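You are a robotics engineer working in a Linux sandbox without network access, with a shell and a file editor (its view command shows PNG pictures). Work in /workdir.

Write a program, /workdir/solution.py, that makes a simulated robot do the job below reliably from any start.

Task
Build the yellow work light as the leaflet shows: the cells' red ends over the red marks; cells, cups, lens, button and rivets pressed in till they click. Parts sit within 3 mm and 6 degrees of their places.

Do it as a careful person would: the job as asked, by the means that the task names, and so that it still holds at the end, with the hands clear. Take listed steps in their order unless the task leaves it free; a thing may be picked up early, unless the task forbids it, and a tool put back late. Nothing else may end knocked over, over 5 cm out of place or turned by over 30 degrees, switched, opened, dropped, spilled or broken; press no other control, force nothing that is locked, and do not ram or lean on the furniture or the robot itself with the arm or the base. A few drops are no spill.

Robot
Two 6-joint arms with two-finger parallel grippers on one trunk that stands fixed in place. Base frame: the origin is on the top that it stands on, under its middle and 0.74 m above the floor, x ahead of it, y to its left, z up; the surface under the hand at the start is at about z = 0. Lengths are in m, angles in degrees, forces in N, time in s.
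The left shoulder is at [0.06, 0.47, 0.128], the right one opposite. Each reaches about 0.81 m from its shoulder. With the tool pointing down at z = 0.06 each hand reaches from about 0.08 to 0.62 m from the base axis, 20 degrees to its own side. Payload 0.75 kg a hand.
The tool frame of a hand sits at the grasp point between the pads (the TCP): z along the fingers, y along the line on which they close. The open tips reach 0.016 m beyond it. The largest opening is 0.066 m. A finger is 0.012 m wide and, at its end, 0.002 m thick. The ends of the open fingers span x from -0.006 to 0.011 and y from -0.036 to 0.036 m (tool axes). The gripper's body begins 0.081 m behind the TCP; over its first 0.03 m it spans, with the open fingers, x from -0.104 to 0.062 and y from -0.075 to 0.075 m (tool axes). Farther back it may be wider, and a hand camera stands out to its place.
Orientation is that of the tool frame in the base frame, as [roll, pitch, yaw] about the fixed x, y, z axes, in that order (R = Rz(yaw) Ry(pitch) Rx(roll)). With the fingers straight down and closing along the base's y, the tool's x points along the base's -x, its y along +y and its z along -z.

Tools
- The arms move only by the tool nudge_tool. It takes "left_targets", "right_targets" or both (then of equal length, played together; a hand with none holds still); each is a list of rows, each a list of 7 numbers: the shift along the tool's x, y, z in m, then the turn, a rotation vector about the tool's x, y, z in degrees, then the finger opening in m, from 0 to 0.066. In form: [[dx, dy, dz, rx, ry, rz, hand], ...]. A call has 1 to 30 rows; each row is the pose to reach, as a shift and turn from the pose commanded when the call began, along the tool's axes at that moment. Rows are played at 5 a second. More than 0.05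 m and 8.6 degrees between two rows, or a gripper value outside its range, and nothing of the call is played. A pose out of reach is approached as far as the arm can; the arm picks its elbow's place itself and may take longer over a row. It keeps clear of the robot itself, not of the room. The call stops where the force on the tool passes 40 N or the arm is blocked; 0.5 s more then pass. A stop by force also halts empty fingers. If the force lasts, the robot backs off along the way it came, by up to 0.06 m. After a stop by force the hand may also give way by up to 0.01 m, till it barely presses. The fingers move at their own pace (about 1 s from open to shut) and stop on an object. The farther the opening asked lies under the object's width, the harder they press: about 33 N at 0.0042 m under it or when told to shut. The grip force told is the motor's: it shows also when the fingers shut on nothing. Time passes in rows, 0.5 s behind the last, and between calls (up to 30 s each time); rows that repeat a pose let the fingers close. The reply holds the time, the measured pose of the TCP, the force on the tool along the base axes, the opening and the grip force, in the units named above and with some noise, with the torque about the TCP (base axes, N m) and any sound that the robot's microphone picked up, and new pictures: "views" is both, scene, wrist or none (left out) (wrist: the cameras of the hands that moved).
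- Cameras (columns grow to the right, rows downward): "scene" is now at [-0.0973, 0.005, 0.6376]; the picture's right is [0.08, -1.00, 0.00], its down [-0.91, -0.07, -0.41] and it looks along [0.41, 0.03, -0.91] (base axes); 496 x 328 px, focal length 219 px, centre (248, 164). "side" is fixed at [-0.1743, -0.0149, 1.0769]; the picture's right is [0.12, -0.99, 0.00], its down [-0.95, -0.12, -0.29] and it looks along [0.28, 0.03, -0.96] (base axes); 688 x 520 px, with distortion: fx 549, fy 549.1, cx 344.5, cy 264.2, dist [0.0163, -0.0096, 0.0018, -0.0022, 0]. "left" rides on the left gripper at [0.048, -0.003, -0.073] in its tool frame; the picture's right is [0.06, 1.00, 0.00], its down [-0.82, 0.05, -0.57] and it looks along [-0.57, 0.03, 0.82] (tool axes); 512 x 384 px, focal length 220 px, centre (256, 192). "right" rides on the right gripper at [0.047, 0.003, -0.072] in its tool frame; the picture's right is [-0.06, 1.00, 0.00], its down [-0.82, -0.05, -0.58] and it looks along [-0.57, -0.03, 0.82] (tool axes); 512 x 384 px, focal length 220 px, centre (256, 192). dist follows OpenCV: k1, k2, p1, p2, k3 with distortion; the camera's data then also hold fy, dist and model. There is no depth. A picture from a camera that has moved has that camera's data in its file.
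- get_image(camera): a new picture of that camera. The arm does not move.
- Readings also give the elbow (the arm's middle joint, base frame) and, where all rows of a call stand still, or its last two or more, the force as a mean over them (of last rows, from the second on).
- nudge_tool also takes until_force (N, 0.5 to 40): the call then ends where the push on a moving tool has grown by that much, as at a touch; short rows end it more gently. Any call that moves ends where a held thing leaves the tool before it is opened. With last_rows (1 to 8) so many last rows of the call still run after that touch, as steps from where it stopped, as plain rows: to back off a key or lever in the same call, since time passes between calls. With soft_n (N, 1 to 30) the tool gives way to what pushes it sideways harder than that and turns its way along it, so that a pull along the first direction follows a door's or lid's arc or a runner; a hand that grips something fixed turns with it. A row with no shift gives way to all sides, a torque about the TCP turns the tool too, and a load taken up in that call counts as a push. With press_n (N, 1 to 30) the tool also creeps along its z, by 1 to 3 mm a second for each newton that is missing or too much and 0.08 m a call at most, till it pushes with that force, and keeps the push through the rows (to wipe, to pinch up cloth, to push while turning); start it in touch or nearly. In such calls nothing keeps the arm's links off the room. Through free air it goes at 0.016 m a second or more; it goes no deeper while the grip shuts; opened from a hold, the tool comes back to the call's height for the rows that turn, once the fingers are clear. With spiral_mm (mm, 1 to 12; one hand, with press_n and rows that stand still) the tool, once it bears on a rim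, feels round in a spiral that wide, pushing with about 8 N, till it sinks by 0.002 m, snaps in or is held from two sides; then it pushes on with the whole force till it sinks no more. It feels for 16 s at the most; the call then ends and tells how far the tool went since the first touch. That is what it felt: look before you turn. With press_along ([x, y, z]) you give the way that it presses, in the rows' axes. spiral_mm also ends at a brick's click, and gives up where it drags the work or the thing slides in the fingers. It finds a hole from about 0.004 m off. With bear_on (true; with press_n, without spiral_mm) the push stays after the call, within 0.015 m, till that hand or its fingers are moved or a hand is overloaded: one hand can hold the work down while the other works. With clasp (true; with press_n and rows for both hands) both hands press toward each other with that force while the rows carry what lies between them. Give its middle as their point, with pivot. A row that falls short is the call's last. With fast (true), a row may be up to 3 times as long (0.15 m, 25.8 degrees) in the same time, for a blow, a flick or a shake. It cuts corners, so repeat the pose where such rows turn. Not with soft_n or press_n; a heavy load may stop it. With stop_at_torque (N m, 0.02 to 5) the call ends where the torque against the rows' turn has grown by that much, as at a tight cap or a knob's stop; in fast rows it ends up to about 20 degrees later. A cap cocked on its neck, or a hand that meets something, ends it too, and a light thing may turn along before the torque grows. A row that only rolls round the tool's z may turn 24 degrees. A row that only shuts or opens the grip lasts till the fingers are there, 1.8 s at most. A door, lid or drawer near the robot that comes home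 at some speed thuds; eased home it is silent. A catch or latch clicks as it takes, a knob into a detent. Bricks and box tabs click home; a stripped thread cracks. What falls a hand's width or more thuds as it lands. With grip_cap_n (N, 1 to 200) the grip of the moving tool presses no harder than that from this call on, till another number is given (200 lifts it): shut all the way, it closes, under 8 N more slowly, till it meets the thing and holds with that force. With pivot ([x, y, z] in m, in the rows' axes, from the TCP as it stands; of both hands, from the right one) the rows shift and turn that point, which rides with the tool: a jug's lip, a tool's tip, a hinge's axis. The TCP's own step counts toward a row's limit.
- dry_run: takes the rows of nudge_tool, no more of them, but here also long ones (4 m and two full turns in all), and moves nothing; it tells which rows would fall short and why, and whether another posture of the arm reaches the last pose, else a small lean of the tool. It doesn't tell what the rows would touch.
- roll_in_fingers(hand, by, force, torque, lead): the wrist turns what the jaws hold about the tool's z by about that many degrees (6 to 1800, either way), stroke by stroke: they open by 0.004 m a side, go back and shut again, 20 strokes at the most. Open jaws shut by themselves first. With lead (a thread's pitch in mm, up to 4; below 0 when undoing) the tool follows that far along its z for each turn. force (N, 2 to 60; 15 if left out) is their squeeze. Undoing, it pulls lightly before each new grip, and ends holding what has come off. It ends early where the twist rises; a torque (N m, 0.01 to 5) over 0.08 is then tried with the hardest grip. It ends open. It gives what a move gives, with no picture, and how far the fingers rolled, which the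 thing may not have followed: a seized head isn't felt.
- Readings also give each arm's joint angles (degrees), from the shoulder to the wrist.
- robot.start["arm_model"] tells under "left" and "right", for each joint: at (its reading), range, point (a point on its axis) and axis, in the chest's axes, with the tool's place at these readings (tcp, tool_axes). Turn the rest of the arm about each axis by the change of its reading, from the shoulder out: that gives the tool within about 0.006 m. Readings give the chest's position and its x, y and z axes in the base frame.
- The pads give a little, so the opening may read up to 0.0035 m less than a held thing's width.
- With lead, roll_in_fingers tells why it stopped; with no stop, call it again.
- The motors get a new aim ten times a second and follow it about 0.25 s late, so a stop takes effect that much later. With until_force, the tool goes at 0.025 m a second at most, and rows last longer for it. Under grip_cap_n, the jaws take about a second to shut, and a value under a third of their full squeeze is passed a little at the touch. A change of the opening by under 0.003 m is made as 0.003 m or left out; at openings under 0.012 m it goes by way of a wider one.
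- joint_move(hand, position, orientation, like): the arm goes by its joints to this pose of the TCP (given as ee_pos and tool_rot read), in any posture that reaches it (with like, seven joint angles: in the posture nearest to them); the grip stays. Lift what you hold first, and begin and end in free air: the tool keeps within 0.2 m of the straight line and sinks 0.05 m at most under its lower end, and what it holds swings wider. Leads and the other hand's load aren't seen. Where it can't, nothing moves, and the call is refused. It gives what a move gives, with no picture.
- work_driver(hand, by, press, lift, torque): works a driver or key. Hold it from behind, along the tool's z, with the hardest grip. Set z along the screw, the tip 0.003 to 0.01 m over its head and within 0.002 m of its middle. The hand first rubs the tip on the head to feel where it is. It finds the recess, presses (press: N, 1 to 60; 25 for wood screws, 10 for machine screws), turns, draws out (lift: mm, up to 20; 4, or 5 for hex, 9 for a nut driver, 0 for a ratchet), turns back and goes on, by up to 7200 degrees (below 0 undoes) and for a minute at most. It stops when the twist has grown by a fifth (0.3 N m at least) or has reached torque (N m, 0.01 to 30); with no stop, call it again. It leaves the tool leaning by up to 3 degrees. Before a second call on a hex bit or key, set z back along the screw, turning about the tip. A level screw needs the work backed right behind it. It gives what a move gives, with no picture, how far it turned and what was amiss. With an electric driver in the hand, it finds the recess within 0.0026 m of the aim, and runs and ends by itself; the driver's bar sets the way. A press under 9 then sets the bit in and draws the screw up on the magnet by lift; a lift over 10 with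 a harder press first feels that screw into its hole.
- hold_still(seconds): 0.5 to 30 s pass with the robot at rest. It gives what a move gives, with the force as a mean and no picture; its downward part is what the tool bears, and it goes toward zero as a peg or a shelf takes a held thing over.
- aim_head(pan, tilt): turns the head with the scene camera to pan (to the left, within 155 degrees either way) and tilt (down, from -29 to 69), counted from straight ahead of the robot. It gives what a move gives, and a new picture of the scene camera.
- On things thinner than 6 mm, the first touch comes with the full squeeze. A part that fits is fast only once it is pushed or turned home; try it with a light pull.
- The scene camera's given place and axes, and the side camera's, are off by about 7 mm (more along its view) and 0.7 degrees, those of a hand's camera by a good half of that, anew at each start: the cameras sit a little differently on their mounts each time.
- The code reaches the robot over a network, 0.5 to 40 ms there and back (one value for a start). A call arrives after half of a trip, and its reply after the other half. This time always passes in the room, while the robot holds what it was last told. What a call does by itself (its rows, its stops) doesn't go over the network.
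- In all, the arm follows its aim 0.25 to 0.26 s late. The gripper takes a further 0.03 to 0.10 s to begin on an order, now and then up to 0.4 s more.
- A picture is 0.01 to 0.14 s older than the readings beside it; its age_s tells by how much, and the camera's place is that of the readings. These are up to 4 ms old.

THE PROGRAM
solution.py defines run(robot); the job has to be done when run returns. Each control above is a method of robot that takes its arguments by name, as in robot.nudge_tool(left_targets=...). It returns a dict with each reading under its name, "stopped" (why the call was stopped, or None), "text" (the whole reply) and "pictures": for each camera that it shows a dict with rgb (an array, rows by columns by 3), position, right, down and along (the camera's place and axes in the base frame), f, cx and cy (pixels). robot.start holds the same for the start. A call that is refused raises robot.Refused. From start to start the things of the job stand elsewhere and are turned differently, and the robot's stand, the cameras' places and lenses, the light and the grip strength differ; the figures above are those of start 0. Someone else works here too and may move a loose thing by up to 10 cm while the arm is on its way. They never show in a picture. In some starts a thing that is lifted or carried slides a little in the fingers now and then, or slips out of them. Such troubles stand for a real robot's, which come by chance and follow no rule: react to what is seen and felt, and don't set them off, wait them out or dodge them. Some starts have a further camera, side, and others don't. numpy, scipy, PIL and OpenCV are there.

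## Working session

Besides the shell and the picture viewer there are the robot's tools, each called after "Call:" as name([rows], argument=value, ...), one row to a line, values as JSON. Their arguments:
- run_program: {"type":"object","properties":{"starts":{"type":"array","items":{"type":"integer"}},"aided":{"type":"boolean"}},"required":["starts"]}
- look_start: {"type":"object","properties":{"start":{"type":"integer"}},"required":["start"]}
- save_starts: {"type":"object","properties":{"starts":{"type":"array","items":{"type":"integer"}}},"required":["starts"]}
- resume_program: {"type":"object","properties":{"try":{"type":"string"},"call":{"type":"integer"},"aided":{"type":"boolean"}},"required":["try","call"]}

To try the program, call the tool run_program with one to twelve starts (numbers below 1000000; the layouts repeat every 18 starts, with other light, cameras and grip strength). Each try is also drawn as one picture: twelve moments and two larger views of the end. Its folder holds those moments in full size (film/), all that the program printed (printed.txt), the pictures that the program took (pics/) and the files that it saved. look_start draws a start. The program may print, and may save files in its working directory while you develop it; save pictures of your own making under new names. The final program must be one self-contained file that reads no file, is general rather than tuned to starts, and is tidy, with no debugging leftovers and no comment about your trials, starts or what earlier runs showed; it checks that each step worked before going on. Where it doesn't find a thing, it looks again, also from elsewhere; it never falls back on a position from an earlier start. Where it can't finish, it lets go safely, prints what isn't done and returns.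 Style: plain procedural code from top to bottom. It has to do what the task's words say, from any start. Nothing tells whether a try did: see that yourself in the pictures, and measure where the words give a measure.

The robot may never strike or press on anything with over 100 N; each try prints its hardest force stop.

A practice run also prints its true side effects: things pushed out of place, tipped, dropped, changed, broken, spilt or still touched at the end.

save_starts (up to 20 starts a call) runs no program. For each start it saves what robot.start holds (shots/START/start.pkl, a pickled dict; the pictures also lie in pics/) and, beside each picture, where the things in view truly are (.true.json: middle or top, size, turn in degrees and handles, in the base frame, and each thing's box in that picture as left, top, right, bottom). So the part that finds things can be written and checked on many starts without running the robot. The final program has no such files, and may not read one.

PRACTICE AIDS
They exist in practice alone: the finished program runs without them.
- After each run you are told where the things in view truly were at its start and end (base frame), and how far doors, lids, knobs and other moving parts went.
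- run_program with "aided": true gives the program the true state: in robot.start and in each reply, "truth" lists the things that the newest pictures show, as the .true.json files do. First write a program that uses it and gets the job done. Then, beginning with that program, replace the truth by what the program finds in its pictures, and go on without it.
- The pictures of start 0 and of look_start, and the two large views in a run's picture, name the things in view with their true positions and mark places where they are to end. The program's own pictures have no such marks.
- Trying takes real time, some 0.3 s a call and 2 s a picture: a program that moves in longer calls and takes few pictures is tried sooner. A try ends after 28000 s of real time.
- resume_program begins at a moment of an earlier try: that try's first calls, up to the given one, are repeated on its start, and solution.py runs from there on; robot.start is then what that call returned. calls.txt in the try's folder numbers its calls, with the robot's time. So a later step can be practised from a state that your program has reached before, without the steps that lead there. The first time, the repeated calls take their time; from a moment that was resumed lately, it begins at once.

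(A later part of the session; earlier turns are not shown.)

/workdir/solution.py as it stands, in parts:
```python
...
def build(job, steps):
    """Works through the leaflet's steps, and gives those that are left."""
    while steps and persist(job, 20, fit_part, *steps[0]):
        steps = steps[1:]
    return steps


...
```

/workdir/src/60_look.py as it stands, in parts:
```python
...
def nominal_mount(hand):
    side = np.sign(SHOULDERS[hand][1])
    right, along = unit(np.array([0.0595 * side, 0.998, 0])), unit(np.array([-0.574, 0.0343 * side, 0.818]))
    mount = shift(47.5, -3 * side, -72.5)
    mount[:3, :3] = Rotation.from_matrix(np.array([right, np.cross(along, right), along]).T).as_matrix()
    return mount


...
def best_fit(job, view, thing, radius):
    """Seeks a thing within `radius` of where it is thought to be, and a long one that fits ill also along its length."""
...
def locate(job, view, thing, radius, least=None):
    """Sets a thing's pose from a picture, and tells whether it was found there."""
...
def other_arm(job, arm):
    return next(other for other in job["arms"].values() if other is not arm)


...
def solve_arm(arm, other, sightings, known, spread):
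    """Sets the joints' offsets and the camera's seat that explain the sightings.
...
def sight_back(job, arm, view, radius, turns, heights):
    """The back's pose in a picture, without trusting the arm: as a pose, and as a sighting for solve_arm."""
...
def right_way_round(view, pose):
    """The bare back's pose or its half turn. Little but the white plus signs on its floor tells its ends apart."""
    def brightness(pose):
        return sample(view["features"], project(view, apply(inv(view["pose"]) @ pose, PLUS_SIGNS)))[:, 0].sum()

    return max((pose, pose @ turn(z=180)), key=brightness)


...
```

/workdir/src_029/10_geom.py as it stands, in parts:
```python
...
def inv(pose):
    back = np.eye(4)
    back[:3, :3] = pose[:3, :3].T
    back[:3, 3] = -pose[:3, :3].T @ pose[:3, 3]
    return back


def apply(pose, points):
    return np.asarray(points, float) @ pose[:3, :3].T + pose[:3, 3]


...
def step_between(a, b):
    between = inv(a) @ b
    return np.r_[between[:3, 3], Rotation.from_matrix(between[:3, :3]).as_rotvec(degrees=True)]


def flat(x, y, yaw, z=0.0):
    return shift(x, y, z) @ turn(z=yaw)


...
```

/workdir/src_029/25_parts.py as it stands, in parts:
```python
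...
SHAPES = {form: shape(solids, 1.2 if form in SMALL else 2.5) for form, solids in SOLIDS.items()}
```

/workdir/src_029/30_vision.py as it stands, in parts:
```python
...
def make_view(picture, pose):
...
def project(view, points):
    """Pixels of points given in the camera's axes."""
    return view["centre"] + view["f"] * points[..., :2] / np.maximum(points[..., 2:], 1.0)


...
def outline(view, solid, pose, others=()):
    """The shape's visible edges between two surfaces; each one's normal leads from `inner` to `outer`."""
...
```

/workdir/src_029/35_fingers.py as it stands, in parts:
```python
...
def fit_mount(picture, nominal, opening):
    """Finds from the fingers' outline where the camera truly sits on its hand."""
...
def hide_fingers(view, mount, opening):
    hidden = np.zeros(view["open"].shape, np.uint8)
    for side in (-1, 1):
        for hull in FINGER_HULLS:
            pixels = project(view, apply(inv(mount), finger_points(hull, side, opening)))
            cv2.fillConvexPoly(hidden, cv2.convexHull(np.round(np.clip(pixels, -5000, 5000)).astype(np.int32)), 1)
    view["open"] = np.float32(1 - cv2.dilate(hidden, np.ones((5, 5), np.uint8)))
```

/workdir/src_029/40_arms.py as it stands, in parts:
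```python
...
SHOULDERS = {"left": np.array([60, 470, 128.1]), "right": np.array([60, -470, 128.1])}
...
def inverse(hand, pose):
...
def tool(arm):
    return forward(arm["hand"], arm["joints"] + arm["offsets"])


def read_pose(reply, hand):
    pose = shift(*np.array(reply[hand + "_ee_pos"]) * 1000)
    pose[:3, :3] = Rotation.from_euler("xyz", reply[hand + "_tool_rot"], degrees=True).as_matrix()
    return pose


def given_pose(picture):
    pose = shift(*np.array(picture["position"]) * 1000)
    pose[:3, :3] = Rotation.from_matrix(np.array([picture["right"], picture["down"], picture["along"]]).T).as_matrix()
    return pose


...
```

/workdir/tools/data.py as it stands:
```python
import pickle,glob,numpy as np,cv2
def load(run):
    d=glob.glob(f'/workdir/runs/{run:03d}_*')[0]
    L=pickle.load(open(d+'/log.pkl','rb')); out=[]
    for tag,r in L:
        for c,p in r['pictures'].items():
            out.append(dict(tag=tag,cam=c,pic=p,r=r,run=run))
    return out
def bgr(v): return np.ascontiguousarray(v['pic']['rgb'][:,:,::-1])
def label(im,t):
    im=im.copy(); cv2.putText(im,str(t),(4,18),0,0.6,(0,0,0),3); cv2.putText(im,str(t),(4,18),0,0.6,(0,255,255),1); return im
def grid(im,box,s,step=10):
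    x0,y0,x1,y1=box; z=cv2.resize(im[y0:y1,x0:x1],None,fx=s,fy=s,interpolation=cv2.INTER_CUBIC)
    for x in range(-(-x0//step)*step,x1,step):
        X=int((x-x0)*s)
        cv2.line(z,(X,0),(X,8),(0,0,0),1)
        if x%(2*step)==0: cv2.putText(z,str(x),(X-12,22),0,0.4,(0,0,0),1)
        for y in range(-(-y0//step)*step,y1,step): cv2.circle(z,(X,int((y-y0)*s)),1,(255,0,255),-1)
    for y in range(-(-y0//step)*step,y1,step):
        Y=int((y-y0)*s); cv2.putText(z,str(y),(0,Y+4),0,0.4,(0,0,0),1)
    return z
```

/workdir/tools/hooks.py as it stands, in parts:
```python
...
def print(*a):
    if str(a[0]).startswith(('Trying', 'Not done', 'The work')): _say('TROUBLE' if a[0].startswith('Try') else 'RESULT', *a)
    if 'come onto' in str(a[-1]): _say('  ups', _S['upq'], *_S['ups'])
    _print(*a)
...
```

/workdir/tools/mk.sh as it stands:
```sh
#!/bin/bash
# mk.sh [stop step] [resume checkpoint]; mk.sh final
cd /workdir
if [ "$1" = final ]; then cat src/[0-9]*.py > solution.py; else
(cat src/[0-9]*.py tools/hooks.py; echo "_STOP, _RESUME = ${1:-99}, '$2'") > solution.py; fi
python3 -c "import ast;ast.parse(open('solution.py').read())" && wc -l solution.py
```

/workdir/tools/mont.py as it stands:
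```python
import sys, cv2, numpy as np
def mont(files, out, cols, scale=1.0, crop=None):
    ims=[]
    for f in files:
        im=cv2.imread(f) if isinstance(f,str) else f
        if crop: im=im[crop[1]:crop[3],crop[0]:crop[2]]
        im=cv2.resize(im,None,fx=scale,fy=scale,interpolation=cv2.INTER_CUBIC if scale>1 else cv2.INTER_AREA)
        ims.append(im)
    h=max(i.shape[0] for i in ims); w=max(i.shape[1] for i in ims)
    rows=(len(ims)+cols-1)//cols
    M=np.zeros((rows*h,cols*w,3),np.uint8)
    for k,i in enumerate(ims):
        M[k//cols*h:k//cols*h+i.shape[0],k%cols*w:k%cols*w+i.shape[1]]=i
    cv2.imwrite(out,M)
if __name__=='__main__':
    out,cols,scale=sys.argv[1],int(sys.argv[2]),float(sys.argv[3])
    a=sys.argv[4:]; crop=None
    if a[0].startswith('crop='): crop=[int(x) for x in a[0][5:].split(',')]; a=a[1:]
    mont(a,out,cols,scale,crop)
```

View /workdir/v/a.png

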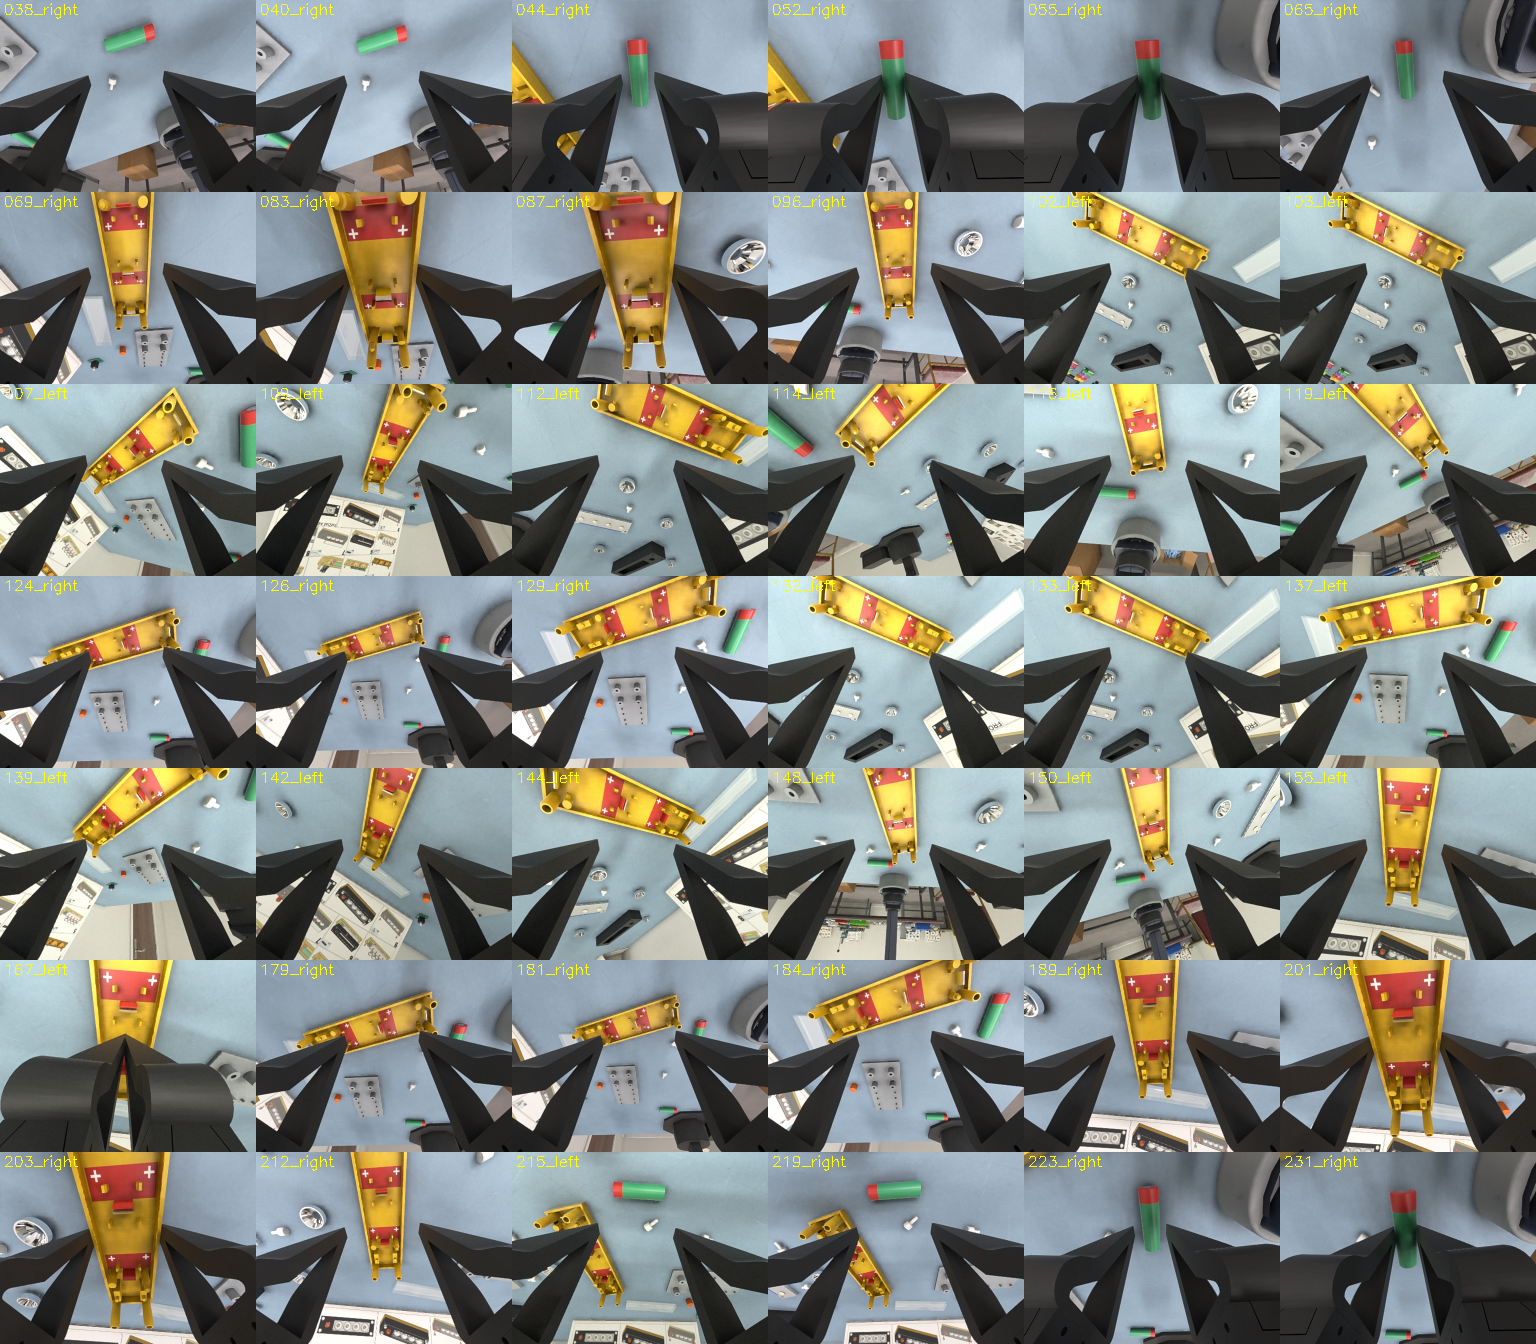

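```bash
cd /workdir; cp -r src src_034; tools/mk.sh 2; sed -i 's/while steps and persist(job, 20, fit_part/while steps and persist(job, 3, fit_part/' solution.py; cat tools/tr.sh; cat src/30_vision.py src/35_fingers.py
```

```text
2203 solution.py
#!/bin/bash
# tr.sh RUN START FROM TO [pattern] [width]
sed 's/  */ /g; s/\[ /[/g; s/ \]/]/g; s/-0\. /0 /g; s/0\. /0 /g; s/ [0-9.]*s$//; s/ miss \[.*//' /workdir/runs/$(printf %03d $1)_start$2/trace.txt | awk -v a=$3 -v b=$4 '$1+0>=a && $1+0<=b' | grep -E "${5:-.}" | cut -c1-${6:-170}
# ---------------------------------------------------------------------------------------------
# Fitting shapes to pictures
# ---------------------------------------------------------------------------------------------

def colour_features(rgb):
    """Brightness and two colour ratios of every pixel, counted from the blue mat's."""
    r, g, b = np.log(rgb + 8).transpose(2, 0, 1)
    features = np.dstack([(r + g + b) / 3, r - b, g - (r + b) / 2])
    some = features[::4, ::4].reshape(-1, 3)
    light = some[(some[:, 0] > np.percentile(some[:, 0], 90) - 0.9) & (abs(some[:, 2]) < 0.15)]
    some = light if len(light) > 50 else some
    mat = np.percentile(some, 8, axis=0)
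    for _ in range(3):
        mat = np.median(some[np.argsort(abs(some[:, 1] - mat[1]))[:max(20, (abs(some[:, 1] - mat[1]) < 0.07).sum())]], axis=0)
    return features - mat


def make_view(picture, pose):
    rgb = cv2.GaussianBlur(np.asarray(picture["rgb"], np.float32), (0, 0), 0.7)
    return {
        "rgb": rgb,
        "features": colour_features(rgb),
        "pose": pose,
        "f": float(picture["f"]),
        "centre": np.float32([picture["cx"], picture["cy"]]) - 0.5,
        "open": np.ones(rgb.shape[:2], np.float32),
        "maps": {},
    }


def project(view, points):
    """Pixels of points given in the camera's axes."""
    return view["centre"] + view["f"] * points[..., :2] / np.maximum(points[..., 2:], 1.0)


def rays(view, pixels):
    pixels = np.asarray(pixels, float)
    return np.concatenate([(pixels - view["centre"]) / view["f"], np.ones(pixels.shape[:-1] + (1,))], axis=-1)


def sample(image, pixels):
    spots = np.ascontiguousarray(pixels, np.float32).reshape(len(pixels), -1, 2)
    return cv2.remap(image, spots, None, cv2.INTER_LINEAR).reshape(pixels.shape[:-1] + image.shape[2:])


def likeness(view, surface):
    if surface not in view["maps"]:
        middle, spread = np.float32(COLOURS[SURFACES[surface]])
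        off = (view["features"] - middle) / spread
        view["maps"][surface] = (1 + np.einsum("ijk,ijk->ij", off, off) / 6) ** -4.5
    return view["maps"][surface]


def glitter(view):
    """Chrome has no colour of its own; it shows as a patch full of small edges."""
    slope = np.hypot(*np.gradient(view["features"][..., 0]))
    grain = np.percentile(slope, 35)
    busy = ramp(slope, 3 * grain + 0.01, 5 * grain + 0.035)
    return cv2.morphologyEx(np.float32(busy), cv2.MORPH_CLOSE, cv2.getStructuringElement(cv2.MORPH_ELLIPSE, (9, 9)))


def share(view, inner, outer):
    """For each pixel, how surely it shows the surface `inner` rather than `outer` or a stranger."""
    if (inner, outer) not in view["maps"]:
        own = likeness(view, inner)
        own = own / (own + likeness(view, outer) + 0.004)
        view["maps"][inner, outer] = (own + glitter(view)) / 2 if SURFACES[inner] == "chrome" else own
    return view["maps"][inner, outer]


def cast(solid, origin, directions):
    """Where rays first meet a shape: their lengths and the surfaces that they meet."""
    d = np.where(abs(directions) < 1e-9, 1e-9, directions)
    boxes, slow = solid["boxes"], np.float32(1 / d)
    enter, leave = np.float32(0), np.float32(np.inf)
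    for axis in range(3):
        a = np.float32(boxes[:, axis] - origin[axis]) * slow[:, axis, None]
        b = np.float32(boxes[:, axis + 3] - origin[axis]) * slow[:, axis, None]
        enter, leave = np.maximum(enter, np.minimum(a, b)), np.minimum(leave, np.maximum(a, b))
    x, y, z0, z1, r0, r1 = solid["cones"].T
    dx, dy, dz = d[:, :1], d[:, 1:2], d[:, 2:]
    x, y, slope = origin[0] - x, origin[1] - y, (r1 - r0) / (z1 - z0)
    r = r0 + slope * (origin[2] - z0)
    a, b, c = dx * dx + dy * dy - (slope * dz) ** 2, x * dx + y * dy - r * slope * dz, x * x + y * y - r * r
    low, high = (z0 - origin[2]) / dz, (z1 - origin[2]) / dz
    first, last = np.minimum(low, high), np.maximum(low, high)
    with np.errstate(invalid="ignore", divide="ignore"):
        flank = (-b - np.sqrt(b * b - a * c)) / a
        flank = np.where((flank >= first) & (flank <= last), flank, np.inf)
    cones = np.where((a * first + 2 * b) * first + c <= 0, first, flank)
    lengths = np.c_[np.where(enter <= leave, enter, np.inf), np.where(cones > 0, cones, np.inf)]
    nearest = lengths.argmin(axis=1)
    return lengths[np.arange(len(d)), nearest], solid["surfaces"][nearest]


def render(view, bodies, pixels):
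    """The depth, the surface and the body's number that the camera would see at these pixels."""
    directions = rays(view, pixels)
    depth, surface, owner = np.full(len(pixels), np.inf), np.zeros(len(pixels), int), np.full(len(pixels), -1)
    for number, (solid, pose) in enumerate(bodies):
        eye = inv(pose) @ view["pose"]
        lengths, surfaces = cast(solid, eye[:3, 3], directions @ eye[:3, :3].T)
        nearer = lengths < depth
        depth[nearer], surface[nearer], owner[nearer] = lengths[nearer], surfaces[nearer], number
    return depth, surface, owner


def image_normals(view, seen, edges):
    pixels = project(view, apply(seen, edges[:, :3]))
    ahead = project(view, apply(seen, edges[:, :3] + 0.1 * edges[:, 3:])) - pixels
    return pixels, unit(ahead)[:, ::-1] * (1, -1), np.linalg.norm(ahead, axis=1) * 10


def outline(view, solid, pose, others=()):
    """The shape's visible edges between two surfaces; each one's normal leads from `inner` to `outer`."""
    if "inner" in solid:
        return solid
    seen = inv(view["pose"]) @ pose
    eye = inv(seen)[:3, 3]
    edges = [solid["edges"]]
    for x, y, z0, z1, r0, r1 in solid["flanks"]:
        radius, distance = r0 + (r1 - r0) * (eye[2] - z0) / (z1 - z0), np.hypot(eye[0] - x, eye[1] - y)
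        for side in (-1, 1) if distance > abs(radius) + 0.5 else ():
            a = np.arctan2(eye[1] - y, eye[0] - x) + side * np.arccos(radius / distance)
            ends = [(x + r * np.cos(a), y + r * np.sin(a), z) for r, z in ((r0, z0), (r1, z1))]
            edges.append(along_line(*ends, solid["spacing"]))
    edges = np.vstack(edges)
    pixels, normals, stretch = image_normals(view, seen, edges)
    depth = apply(seen, edges[:, :3])[:, 2]
    keep = (depth > 20) & (sample(view["open"], pixels) > 0.99)
    edges, pixels, normals, stretch, depth = (a[keep] for a in (edges, pixels, normals, stretch, depth)) if keep.any() else (
        a[:1] for a in (edges, pixels, normals, stretch, depth))
    bodies = [(solid, pose), *others]
    (near_a, face_a, own_a), (near_b, face_b, own_b) = (render(view, bodies, pixels + s * normals) for s in (-0.25, 0.25))
    flip = (own_a != 0) | ((own_b == 0) & (face_a == 0))
    edges[flip, 3:] *= -1
    normals[flip] *= -1
    inner, outer = np.where(flip, face_b, face_a), np.where(flip, face_a, face_b)
    keep = keep.any() & (inner != outer) & (np.maximum(near_a, near_b) > depth - 1.5) & ((own_a == 0) | (own_b == 0))
    edges, pixels, normals, stretch, inner, outer = (a[keep] for a in (edges, pixels, normals, stretch, inner, outer))
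    wide = (render(view, bodies, pixels - 2 * normals)[1] == inner) & (render(view, bodies, pixels + 2 * normals)[1] == outer)
    weight = np.minimum(stretch * solid["spacing"] / 3, 1)
    return {"edges": edges[wide], "inner": inner[wide], "outer": outer[wide], "weight": weight[wide]}


def shares(view, lines, pixels):
    values = np.zeros(pixels.shape[:-1], np.float32)
    for inner, outer in set(zip(lines["inner"], lines["outer"])):
        chosen = (lines["inner"] == inner) & (lines["outer"] == outer)
        values[chosen] = sample(share(view, inner, outer), pixels[chosen])
    return values


def find_edges(view, lines, pixels, normals, reach):
    """Looks along each normal for an edge of the right colours: its offset and how sure it is."""
    offsets = np.arange(-2 * round(reach) - 5, 2 * round(reach) + 6) / 2
    spots = pixels[:, None] + offsets[None, :, None] * normals[:, None]
    sideways = normals[:, None, ::-1] * (1, -1)
    profile = sum(sample(view["rgb"], spots + s * sideways) for s in (-1, 0, 1)) / 3
    slope = np.linalg.norm(profile[:, 2:] - profile[:, :-2], axis=2)[:, 3:-3]
    inside, clear = shares(view, lines, spots), sample(view["open"], spots)
    contrast = np.maximum(inside[:, :-10] - inside[:, 10:], 0) * clear[:, :-10] * clear[:, 10:]
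    before, here, after = slope[:, :-2], slope[:, 1:-1], slope[:, 2:]
    sure = np.sqrt(contrast) * (here >= before) * (here > after) * here / (here + 6)
    best = (sure * (0.2 + here / (here.max(axis=1, keepdims=True) + 1e-6)) * np.exp(-(offsets[5:-5] / reach) ** 2)).argmax(axis=1)
    before, here, after, sure = (a[np.arange(len(best)), best] for a in (before, here, after, sure))
    fraction = np.clip((after - before) / (2 * (2 * here - before - after) + 1e-6), -0.5, 0.5)
    return offsets[5:-5][best] + fraction / 2, sure


def edge_slopes(view, seen, points, normals):
    """How far each edge moves along its normal for a small step of the body."""
    at = apply(seen, points)
    pull = np.c_[normals, -(normals * at[:, :2]).sum(axis=1) / at[:, 2]] * view["f"] / at[:, 2:] @ seen[:3, :3]
    return np.c_[pull, np.cross(points, pull) * RAD]


def belief(pose, spread, axes=None):
    """A pose with its certainty, from the spreads of its six freedoms along `axes` (the base's if none)."""
    into = np.kron(np.eye(2), (pose if axes is None else inv(axes) @ pose)[:3, :3]) / np.array(spread, float)[:, None]
    return pose, into.T @ into


def refine(view, solid, pose, prior, others=(), reaches=(6, 4, 2.5, 2)):
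    """Draws a shape's edges onto the picture's, held by a prior belief."""
    result = {"pose": pose, "score": 0.0, "count": 0.0, "certainty": np.zeros((6, 6))}
    for number, reach in enumerate(reaches):
        if number in (0, len(reaches) // 2):
            lines = outline(view, solid, pose, others)
        if len(lines["edges"]) < 6:
            return dict(result, score=0.0)
        points, seen = lines["edges"][:, :3], inv(view["pose"]) @ pose
        pixels, normals, _ = image_normals(view, seen, lines["edges"])
        offsets, sure = find_edges(view, lines, pixels, normals, reach)
        found = pixels + offsets[:, None] * normals
        for scale in (reach / 2, reach / 3, reach / 4):
            seen = inv(view["pose"]) @ pose
            miss = ((found - project(view, apply(seen, points))) * normals).sum(axis=1)
            weight = lines["weight"] * sure / (1 + (miss / scale) ** 2) ** 2
            slopes = edge_slopes(view, seen, points, normals)
            certainty = slopes.T @ (slopes * weight[:, None])
            pose = stepped(pose, np.linalg.solve(certainty + prior[1], slopes.T @ (weight * miss)
                                                 + prior[1] @ step_between(pose, prior[0])))
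        count = (lines["weight"] * np.minimum(2 * sure, 1) * np.exp(-(miss / 1.2) ** 2)).sum()
        result = {"pose": pose, "score": count / lines["weight"].sum(), "count": count, "certainty": certainty}
    return result


def merit(fit):
    return fit["score"] * np.sqrt(fit["count"])


def slide(view, solid, pose, radius, others=(), axes=((1, 0, 0), (0, 1, 0))):
    """Slides a shape by up to `radius` along two axes: the best match with the picture, and its pose."""
    lines = outline(view, solid, pose, others)
    if len(lines["edges"]) < 6:
        return 0.0, pose
    lines = {key: value[::len(value) // 200 + 1] for key, value in lines.items()}
    seen = inv(view["pose"]) @ pose
    points, normals = apply(seen, lines["edges"][:, :3]), np.float32(image_normals(view, seen, lines["edges"])[1])
    steps = np.linspace(-radius, radius, 2 * int(radius * view["f"] / np.linalg.norm(points, axis=1).mean() / 2) + 3)
    moves = np.stack(np.meshgrid(steps, steps), axis=-1).reshape(-1, 2) @ np.array(axes)
    pixels = project(view, np.float32(points)[:, None] + np.float32(moves @ view["pose"][:3, :3]))
    inside, outside = (pixels + s * normals[:, None] for s in (-2, 2))
    match = (shares(view, lines, inside) - shares(view, lines, outside)) * sample(view["open"], outside)
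    score = lines["weight"] @ match / (lines["weight"].sum() + 5) * (1 - 0.1 * (moves ** 2).sum(axis=1) / radius ** 2)
    return score.max(), shift(*moves[score.argmax()]) @ pose


# ---------------------------------------------------------------------------------------------
# The fingers as a hand's camera sees them
# ---------------------------------------------------------------------------------------------

# Points of a finger in the tool's axes, with y counted outward from the finger's gripping face.
FINGER_EDGES = np.array([[(14.4, 13.7, -12.6), (8.8, 2.3, 14.5)], [(7.0, 0.0, 16.35), (0.0, 0.0, 16.2)],
                         [(-2.3, 0.2, 13.8), (-23.6, 6.1, -45.2)]])
FINGER_HULLS = (
    [(8.5, 0, 16.3), (8.5, 1.6, 16.1), (-1.5, 0, 16.1), (20, 25, -40), (20, 5, -40), (-28, 7, -57), (-28, 40, -57)],
    [(x, y, z) for x, z in ((20, -38), (24, -42), (25.5, -47), (25, -54), (17, -60)) for y in (7, 34)],
    [(x, y, z) for x, z in ((17, -60), (-28, -57), (-45, -75), (0, -70)) for y in (8, 60)],
)
TIP = shift(3.5, 0, 16)


def finger_points(points, side, opening):
    return np.asarray(points, float) * (1, side, 1) + (0, side * opening / 2, 0)


def finger_lines(opening):
    edges = np.vstack([along_line(*finger_points(ends, side, opening)[::-side], 1.5)
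                       for side in (-1, 1) for ends in FINGER_EDGES])
    count = len(edges)
    return {"edges": edges, "inner": np.full(count, SURFACES.index("black")), "outer": np.zeros(count, int),
            "weight": np.ones(count)}


def fit_mount(picture, nominal, opening):
    """Finds from the fingers' outline where the camera truly sits on its hand."""
    view, lines = make_view(picture, nominal), finger_lines(opening)
    prior = belief(np.eye(4), (6, 6, 6, 0.3, 0.3, 0.3))
    fits = [refine(view, lines, shift(x, y, z), prior, reaches=(14, 8, 5, 3, 2, 2))
            for x in (-7, 0, 7) for y in (-7, 0, 7) for z in (-7, 0, 7)]
    return inv(max(fits, key=lambda fit: fit["score"])["pose"]) @ nominal


def hide_fingers(view, mount, opening):
    hidden = np.zeros(view["open"].shape, np.uint8)
    for side in (-1, 1):
        for hull in FINGER_HULLS:
            pixels = project(view, apply(inv(mount), finger_points(hull, side, opening)))
            cv2.fillConvexPoly(hidden, cv2.convexHull(np.round(np.clip(pixels, -5000, 5000)).astype(np.int32)), 1)
    view["open"] = np.float32(1 - cv2.dilate(hidden, np.ones((5, 5), np.uint8)))
```

Call:
run_program(starts=[7210,7206], aided=true)

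```text
start 7210: the program ran to its end; ended at 285 s after 169 calls; force stops 0; side effects: none; picture: runs/035_start7210/film.png
truly, at the start (base frame, m): work light back middle [0.335, -0.045, 0.022], turned -93.0 degrees; switch board middle [0.464, 0.26, 0.012], turned -71.0 degrees; lamp strip middle [0.268, -0.268, 0.006], turned -167.0 degrees; work light front middle [0.442, -0.385, 0.017], turned 80.0 degrees; lithium cell middle [0.154, 0.342, 0.009], turned 174.0 degrees; lithium cell middle [0.199, -0.001, 0.009], turned -108.0 degrees; beam cup middle [0.265, -0.13, 0.008], turned -53.0 degrees; beam cup middle [0.402, -0.175, 0.008], turned 106.0 degrees; beam cup middle [0.562, -0.34, 0.008], turned -62.0 degrees; beam cup middle [0.312, -0.394, 0.008], turned -140.0 degrees; bar lens middle [0.407, 0.089, 0.006], turned 85.0 degrees; rubber button middle [0.373, 0.191, 0.009], turned -77.0 degrees; push rivet middle [0.157, 0.062, 0.006], turned -137.0 degrees; push rivet middle [0.178, 0.16, 0.006], turned 166.0 degrees; push rivet middle [0.302, -0.189, 0.006], turned -135.0 degrees; push rivet middle [0.188, -0.173, 0.006], turned 143.0 degrees
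truly, at the end (base frame, m): work light back middle [0.237, -0.039, 0.022], turned 15.0 degrees; switch board middle [0.464, 0.26, 0.012], turned -71.0 degrees; lamp strip middle [0.268, -0.268, 0.006], turned -167.0 degrees; work light front middle [0.442, -0.385, 0.017], turned 80.0 degrees; lithium cell middle [0.251, -0.035, 0.013], turned 15.0 degrees; lithium cell middle [0.18, -0.054, 0.013], turned 15.0 degrees; beam cup middle [0.265, -0.13, 0.008], turned -53.0 degrees; beam cup middle [0.402, -0.175, 0.008], turned 106.0 degrees; beam cup middle [0.562, -0.34, 0.008], turned -62.0 degrees; beam cup middle [0.312, -0.394, 0.008], turned -140.0 degrees; bar lens middle [0.407, 0.089, 0.006], turned 85.0 degrees; rubber button middle [0.373, 0.191, 0.009], turned -77.0 degrees; push rivet middle [0.217, 0.007, 0.006], turned -121.0 degrees; push rivet middle [0.178, 0.16, 0.006], turned 166.0 degrees; push rivet middle [0.302, -0.189, 0.006], turned -135.0 degrees; push rivet middle [0.188, -0.173, 0.006], turned 143.0 degrees
153   285 END cpu 15

start 7206: the program ran to its end; ended at 264 s after 151 calls; force stops 0; side effects: none; picture: runs/035_start7206/film.png
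truly, at the start (base frame, m): work light back middle [0.309, 0.009, 0.022], turned -50.0 degrees; switch board middle [0.474, 0.373, 0.012], turned 173.0 degrees; lamp strip middle [0.288, -0.254, 0.006], turned 149.0 degrees; work light front middle [0.485, -0.17, 0.017], turned 94.0 degrees; lithium cell middle [0.248, 0.436, 0.009], turned 168.0 degrees; lithium cell middle [0.136, 0.139, 0.009], turned 26.0 degrees; beam cup middle [0.392, -0.163, 0.008], turned -89.0 degrees; beam cup middle [0.134, -0.027, 0.008], turned 122.0 degrees; beam cup middle [0.401, -0.242, 0.008], turned -171.0 degrees; beam cup middle [0.448, -0.348, 0.008], turned 142.0 degrees; bar lens middle [0.473, 0.036, 0.006], turned 69.0 degrees; rubber button middle [0.289, 0.516, 0.009], turned 12.0 degrees; push rivet middle [0.448, 0.261, 0.006], turned 45.0 degrees; push rivet middle [0.49, 0.26, 0.006], turned 21.0 degrees; push rivet middle [0.459, 0.188, 0.006], turned 98.0 degrees; push rivet middle [0.329, 0.32, 0.012], turned 121.0 degrees
truly, at the end (base frame, m): work light back middle [0.236, 0.038, 0.022], turned 166.0 degrees; switch board middle [0.474, 0.373, 0.012], turned 173.0 degrees; lamp strip middle [0.288, -0.254, 0.006], turned 149.0 degrees; work light front middle [0.485, -0.17, 0.017], turned 94.0 degrees; lithium cell middle [0.293, 0.024, 0.013], turned 165.0 degrees; lithium cell middle [0.223, 0.042, 0.013], turned 166.0 degrees; beam cup middle [0.392, -0.163, 0.008], turned -89.0 degrees; beam cup middle [0.134, -0.027, 0.008], turned 122.0 degrees; beam cup middle [0.401, -0.242, 0.008], turned -171.0 degrees; beam cup middle [0.448, -0.348, 0.008], turned 142.0 degrees; bar lens middle [0.473, 0.036, 0.006], turned 69.0 degrees; rubber button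 middle [0.289, 0.516, 0.009], turned 12.0 degrees; push rivet middle [0.448, 0.261, 0.006], turned 45.0 degrees; push rivet middle [0.49, 0.26, 0.006], turned 21.0 degrees; push rivet middle [0.459, 0.188, 0.006], turned 98.0 degrees; push rivet middle [0.329, 0.32, 0.012], turned 121.0 degrees
135   264 END cpu 13
```

```bash
cd /workdir; tools/tr.sh 35 7210 0 110 'solve|sight_back|site|TROUBLE|fit back' 200; cat runs/034_start7210/pics/102_left.json; ls tools exp | head -80
```

```text
 11 21 solve right 1 agree 1 waist 0.0 off [0 0 -0.1 0.8 -0.7 -0.] mount [0 0 0 0 0 0.] back [336.4 -43.7 -89.9]
 14 31 solve right 2 agree 2 waist -0.0 off [0 0.2 -0.5 1.1 -0.5 3.] mount [0.2 -0.7 -0.1 -0.3 -0.1 -0.] back [335.1 -41.2 -92.9]
 16 35 solve right 3 agree 3 waist -0.0 off [0 -0.1 0.1 1.1 -0.8 2.9] mount [0.2 -0.4 -0.2 -0.2 -0.1 -0.] back [334.6 -42.3 -92.9]
 18 39 solve right 4 agree 4 waist -0.0 off [0 -0.1 0.1 1. -0.7 2.4] mount [0.2 -0.4 -0.1 -0.2 -0.1 -0.] back [334.8 -43. -92.4]
 20 44 solve right 5 agree 5 waist -0.0 off [0 -0.1 0.1 1. -0.7 2.4] mount [0.1 -0.5 -0.2 -0.2 0 -0.] back [334.8 -42.8 -92.3]
 23 51 solve right 6 agree 6 waist -0.0 off [0 -0.1 0.1 1. -0.7 2.4] mount [0.2 -0.4 -0.2 -0.2 -0.1 -0.] back [334.9 -42.9 -92.3]
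 25 55 solve right 7 agree 7 waist -0.0 off [0 -0.1 0 0.9 -0.7 2.5] mount [0.2 -0.4 -0.2 -0.2 -0.1 -0.] back [335.2 -42.9 -92.4]
 27 60 site [238. -36. 15.] [(-12, 'cell', False)]
 30 68 site [238. -36. 15.] [(-16, 'cell', True)]
 52 102 site [238. -36. 15.] []
 55 109 fit back r9 s0.92 n264 step [0.2 0.2 0.1 0 0 -0.1] at [335.3 -43.1 0.1 -92.4]
 77 140 fit back r12 s0.91 n257 step [0 0.7 -0.2 0.1 -0.1 0.1] at [237.6 -36.2 -0.2 15.3]
 82 154 solve left 1 agree 1 waist 0.8 off [-0.2 0.1 -0.2 1.2 2.7 -4.5] mount [-0.3 0.4 0 0.2 0.1 0.] back [231.3 -33.6 16.1]
 85 160 solve left 2 agree 2 waist 0.8 off [0 -0.3 0.8 0.8 1.8 -4.] mount [-0.7 0.9 -0.1 0.5 0.4 0.2] back [231.7 -33.7 16.]
 87 164 solve left 3 agree 2 waist 0.3 off [0.4 0.2 0.2 0.7 1.7 -3.1] mount [0.2 0.5 -0.1 0.3 -0.1 -0.1] back [235.6 -35.5 15.5]
 89 170 solve left 4 agree 3 waist 0.0 off [0.6 0.2 0.1 0.6 1.5 -2.7] mount [-0.1 -0.2 -0.1 -0.1 0 -0.] back [237.3 -36.4 15.4]
 91 174 solve left 5 agree 4 waist 0.1 off [0.5 0.1 0.3 0.7 1.4 -2.7] mount [0 0 -0.1 0.1 -0.1 -0.1] back [237. -36.1 15.4]
 93 179 solve left 6 agree 5 waist 0.1 off [0.5 0.1 0.3 0.6 1.4 -2.7] mount [0 -0.1 -0.2 0.1 0 -0.] back [237. -36. 15.4]
 95 183 solve left 7 agree 6 waist 0.1 off [0.6 0.2 0.3 0.6 1.4 -2.7] mount [0 -0.1 -0.2 0 0 -0.] back [237.1 -36.1 15.3]
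110 214 fit back r10 s0.85 n211 step [-0.1 -0.5 -0.4 0 -0.1 0.] at [237.2 -36.7 -0.4 15.3]
{"position": [0.2692, 0.0157, 0.2057], "right": [0.7999, 0.5423, -0.2571], "down": [0.585, -0.609, 0.5356], "along": [0.134, -0.5788, -0.8045], "f": 219.8, "cx": 256.0, "cy": 192.0, "age_s": 0.022}exp:
cal.py
cal2.py
cal3.py
cal4.py
e1.py
e2.py
e3.py
e4.py
e5.py
e6.py
e7.py
f2.py
f3.py
f_arm.py
f_fing.py
f_front.py
f_strip.py
f_survey.py
feels.py
flip.py
flip2.py
flip3.py
flip4.py
lay.py
leaf2.py
lengthwise.py
lib4.py
look.py
rect.py
servo.py
shapes0.py
sights.py
sights0.pkl
sights1.pkl
t1.py
z103.py
z107.py
z107b.py

tools:
ba_back.py
base.py
cups.py
data.py
dev.py
ed.py
held.py
holds.py
holdset.py
hooks.py
kin.py
mk.sh
mock.py
mont.py
pfit.py
snap.py
tr.sh
tri.sh
truth.py
unused.py
zoom.py
```

Call:
save_starts(starts=[7210,7206])

```text
shots/7210: start.pkl, pics/000_scene.true.json, pics/000_right.true.json, pics/000_left.true.json, pics/000_side.true.json
shots/7206: start.pkl, pics/000_scene.true.json, pics/000_right.true.json, pics/000_left.true.json, pics/000_side.true.json
```

```bash
cd /workdir; cat tools/dev.py | head -30; cat > tools/replay.py <<'E'
"""Offline replay of a run's hand pictures through the calibration code."""
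import glob, json, pickle, sys, cv2, numpy as np, os
SRC = os.environ.get('SRC', 'src')
exec(''.join(open(f).read() for f in sorted(glob.glob('/workdir/%s/[0-9]*.py' % SRC))))
np.set_printoptions(precision=1, suppress=True, linewidth=200)
def _p(T): return np.r_[T[:3, 3], Rotation.from_matrix(T[:3, :3]).as_euler('xyz', degrees=True)]
def picture(run, name):
    d = json.load(open('/workdir/runs/%s/pics/%s.json' % (run, name)))
    d['rgb'] = cv2.imread('/workdir/runs/%s/pics/%s.png' % (run, name))[..., ::-1].copy()
    return d
def given_mount(start, hand):
    s = pickle.load(open('/workdir/shots/%d/start.pkl' % start, 'rb'))
    return inv(read_pose(s, hand)) @ given_pose(s['pictures'][hand])
def new_arm(hand):
    return {"hand": hand, "offsets": np.zeros(6), "mount": nominal_mount(hand), "known": False, "grip": 66.0, "opening": 66.0, "held": None, "tried": []}
def see(run, start, arm, n):
    pic = picture(run, '%03d_%s' % (n, arm['hand']))
    arm['joints'] = inverse(arm['hand'], given_pose(pic) @ inv(given_mount(start, arm['hand'])))
    view = make_view(pic, tool(arm) @ arm['mount'])
    hide_fingers(view, arm['mount'], arm['opening'])
    return dict(view, picture=pic, hand=arm['hand'])
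def draw(view, solid, pose):
    im = np.ascontiguousarray(view['picture']['rgb'][..., ::-1])
    for p in project(view, apply(inv(view['pose']) @ pose, outline(view, solid, pose)['edges'][:, :3])): cv2.circle(im, tuple(int(round(c)) for c in p), 1, (255, 0, 255), -1)
    return im
def circle(run, start, job, arm, ns, ims):
    back, before, other = job["back"], job["back"]["pose"], other_arm(job, arm)
    view = see(run, start, arm, ns[0])
    arm["mount"] = arm["first mount"] = fit_mount(view["picture"], nominal_mount(arm["hand"]), arm["opening"])
    print('mount', step_between(nominal_mount(arm['hand']), arm['mount']))
    view = see(run, start, arm, ns[1])
    pose, sighting = sight_back(job, arm, view, 66, (-8, -4, 0, 4, 8), (-12, 0, 12))
    if pose is not None and not back["sure"]:
        back["pose"] = right_way_round(view, pose)
        pose, sighting = sight_back(job, arm, view, 4, (0,), (0,))
    ims.append(draw(view, SHAPES['back'], pose))
    prior, sightings = (before, 0.6) if back["sure"] else (pose, 100), [sighting]
    back["pose"], waist, agreeing = solve_arm(arm, other, sightings, *prior)
    print(ns[1], 'seen', _p(pose), 'agree', agreeing, 'waist %.1f' % waist, arm['offsets'], _p(back['pose'])[[0, 1, 5]])
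    for n in ns[2:]:
        view = see(run, start, arm, n)
        pose, sighting = sight_back(job, arm, view, 30, (-3, 0, 3), (0,))
        ims.append(draw(view, SHAPES['back'], back['pose'] if pose is None else pose))
        if pose is None: print(n, 'none'); continue
        sightings.append(sighting)
        back["pose"], waist, agreeing = solve_arm(arm, other, sightings, *prior)
        print(n, 'seen', _p(pose), 'agree', agreeing, 'waist %.1f' % waist, arm['offsets'], _p(back['pose'])[[0, 1, 5]])
    return waist if agreeing >= 3 and len(sightings) >= 4 else None
def sheet(ims, per=4, size=(384, 288)):
    ims = [cv2.resize(im, size, interpolation=cv2.INTER_AREA) for im in ims]
    while len(ims) % per: ims.append(0 * ims[0])
    cv2.imwrite('/workdir/v/a.png', np.vstack([np.hstack(ims[i:i + per]) for i in range(0, len(ims), per)]))
E
cat > exp/r7210.py <<'E'
exec(open('/workdir/tools/replay.py').read())
run, start = '034_start7210', 7210
arms = {h: new_arm(h) for h in SHOULDERS}
back = {'kind': 'back', 'pose': flat(335, -45, -90), 'sure': False}
job = {'arms': arms, 'back': back, 'things': [back], 'leaflet': flat(560, 0, 0), 'bias': np.zeros(3)}
ims = []
print(circle(run, start, job, arms['right'], [12, 13, 17, 20, 22, 25, 29, 31], []))
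back['sure'] = True
back['pose'] = flat(238, -36, 15); v = see(run, start, arms['right'], 96); print(locate(job, v, back, 12), _p(back['pose']))
before = back['pose']
print(circle(run, start, job, arms['left'], [102, 103, 107, 109, 112, 114, 116, 119], ims))
back['pose'] = before; arms['left']['offsets'] = np.zeros(6)
for n, r in ((124, 28), (126, 50), (129, 28)):
    v = see(run, start, arms['right'], n); f = best_fit(job, v, back, r); print(n, f['score'], locate(job, v, back, r), _p(back['pose']))
print(circle(run, start, job, arms['left'], [132, 133, 137, 139, 142, 144, 148, 150], ims))
sheet(ims)
E
python3 exp/r7210.py
```

```text
import sys,glob,time
sys.path.insert(0,'/workdir/tools')
for _f in('10_geom','20_shapes','25_parts','30_vision','35_fingers'): exec(open(f'/workdir/src/{_f}.py').read())
from data import *
from mont import mont
np.set_printoptions(precision=2,suppress=True,linewidth=200)
def given(p):
    T=np.eye(4); T[:3,:3]=Rotation.from_matrix(np.array([p['right'],p['down'],p['along']]).T).as_matrix(); T[:3,3]=np.array(p['position'])*1000; return T
def toolpose(r,h):
    T=np.eye(4); T[:3,:3]=Rotation.from_euler('xyz',r[h+'_tool_rot'],degrees=True).as_matrix(); T[:3,3]=np.array(r[h+'_ee_pos'])*1000; return T
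def draw(view,res,s=2,box=None,txt=''):
    im=np.clip(view['rgb'][:,:,::-1]*(0.6+0.4*view['open'][:,:,None]),0,255).astype(np.uint8); im=cv2.resize(im,None,fx=s,fy=s,interpolation=cv2.INTER_CUBIC)
    for r in res if isinstance(res,list) else [res]:
        if 'lines' not in r: continue
        px=project(view,apply(inv(view['pose'])@r['pose'],r['lines']['edges'][:,:3]))
        for p,w,lw in zip(px,r['weight'],r['lines']['weight']):
            cv2.circle(im,tuple(int(v) for v in (p+.5)*s*16-8),14,(0,255,0) if w>0.2*lw else (255,0,255),-1,cv2.LINE_AA,4)
    if box is not None: im=im[int(box[1]*s):int(box[3]*s),int(box[0]*s):int(box[2]*s)]
    return label(im,txt)
def dark_mask(view):
    d=(view['features'][:,:,0]<-0.7)&(abs(view['features'][:,:,1]-0.25)<0.35); d[:120]=0
    n,lab=cv2.connectedComponents(d.astype(np.uint8)); m=np.isin(lab,[k for k in set(lab[-1])|set(lab[200:,0])|set(lab[200:,-1]) if k])
    view['open']=1-cv2.dilate(m.astype(np.uint8),np.ones((7,7))).astype(np.float32)

def nominal(h):
    side=1 if h=='left' else -1
    T=np.eye(4); r=unit(np.array([side*0.0595,0.998,0])); a=unit(np.array([-0.574,side*0.0343,0.818])); T[:3,:3]=Rotation.from_matrix(np.array([r,np.cross(a,r),a]).T).as_matrix(); T[:3,3]=47.5,-3*side,-72.5; return T
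_M={}
def mount_of(run,h):
    if (run,h) not in _M:
mount [ 1.7  0.7 -0.7 -0.  -0.2  0.1]
13 seen [337.  -50.4  -0.8   0.1  -1.2 -90. ] agree 1 waist 0.0 [-0.  -0.  -0.1  0.8 -0.7 -0. ] [336.2 -43.9 -90. ]
17 seen [335.  -43.4   0.5   0.8  -0.3 -90. ] agree 2 waist 0.0 [-0.   0.5 -1.   1.2 -0.3  2.6] [334.8 -40.7 -92.7]
20 seen [333.8 -42.   -0.4  -0.3   0.1 -92.6] agree 3 waist -0.0 [-0.  -0.  -0.   1.1 -0.7  2.8] [333.6 -43.1 -92.8]
22 seen [333.6 -42.5   0.   -0.3   0.1 -92.9] agree 4 waist -0.0 [-0.  -0.1  0.2  1.  -0.8  2.5] [333.8 -43.4 -92.5]
25 seen [334.  -43.    0.3   0.1  -0.4 -92.5] agree 5 waist -0.0 [-0.  -0.1  0.1  1.  -0.8  2.3] [333.9 -43.1 -92.4]
29 seen [334.7 -44.1  -1.6   0.6  -0.6 -92.4] agree 6 waist -0.0 [-0.  -0.1  0.1  1.  -0.8  2.3] [334.  -43.2 -92.4]
31 seen [334.2 -43.7   0.   -0.3  -0.1 -92.3] agree 7 waist -0.0 [-0.  -0.1  0.1  1.  -0.8  2.4] [334.3 -43.1 -92.4]
-0.001180024905083473
True [236.4 -36.9  -0.3   0.2  -0.1  15. ]
mount [ 2.6  0.   2.5  0.1  0.2 -0.2]
103 seen [234.1 -49.1   1.2  -4.1   0.4  12.3] agree 1 waist 0.8 [-0.3  0.1 -0.2  1.1  2.6 -4.5] [230.5 -34.5  15.8]
107 seen [214.6  -0.9   3.9  -0.4  -0.4  14.8] agree 0 waist 0.2 [-0.3  1.1 -2.   2.1  1.3 -4.1] [234.7 -36.2  15.3]
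109 none
112 none
114 seen [266.1  -4.5   8.   -1.4  -1.   13.8] agree 0 waist -0.2 [-0.3  1.  -1.7  1.5 -0.4 -3.8] [238.3 -37.6  14.8]
116 seen [264.7 -11.4   4.4  -3.3  -0.8  13.4] agree 0 waist -0.8 [-0.8  1.4 -2.  -0.9 -2.9 -4.1] [242.5 -39.4  14.2]
119 seen [266.6 -25.3   5.   -4.8  -0.2  15.6] agree 0 waist -0.4 [-1.5  2.2 -3.2 -2.  -2.3 -5. ] [239.7 -38.   14.6]
None
124 0.0909647793434538 False [236.4 -36.9  -0.3   0.2  -0.1  15. ]
126 0.5791209895274462 True [264.4  10.3  -0.4  -0.2  -0.1  13.7]
129 0.9079859696640247 True [264.5   9.7  -0.4  -0.2  -0.1  13.7]
mount [ 2.6  0.1  2.5  0.2  0.2 -0.2]
133 seen [261.6  -1.7   2.   -1.9   0.2  10.4] agree 1 waist 0.0 [ 0.5  0.2  0.1  0.6  1.4 -2.7] [264.5   9.7  13.6]
137 seen [263.8   9.5  -0.2  -0.3   0.3  13.7] agree 2 waist -0.1 [ 0.5  0.6 -0.5  0.7  1.9 -2.6] [265.4   9.3  13.5]
139 seen [264.5  10.1  -0.    0.3   0.   13.7] agree 3 waist 0.1 [ 0.4  0.2  0.2  0.7  1.5 -2.9] [263.5  10.1  13.8]
142 seen [264.2   9.2  -2.4  -1.1  -1.   14.1] agree 3 waist 0.1 [ 0.4  0.1  0.2  0.7  1.5 -2.9] [263.7  10.   13.8]
144 seen [263.5   9.9   0.4   0.    0.1  13.7] agree 4 waist 0.1 [ 0.4  0.1  0.2  0.7  1.5 -3. ] [263.4  10.1  13.8]
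148 seen [263.6   9.9   0.4  -0.2   0.   13.8] agree 5 waist 0.1 [ 0.4  0.1  0.2  0.7  1.5 -3. ] [263.5  10.   13.8]
150 seen [262.6   8.4  -3.3  -2.2   1.3  13.5] agree 5 waist 0.1 [ 0.4  0.1  0.2  0.7  1.5 -3. ] [263.6  10.   13.8]
0.10723888733097076
```

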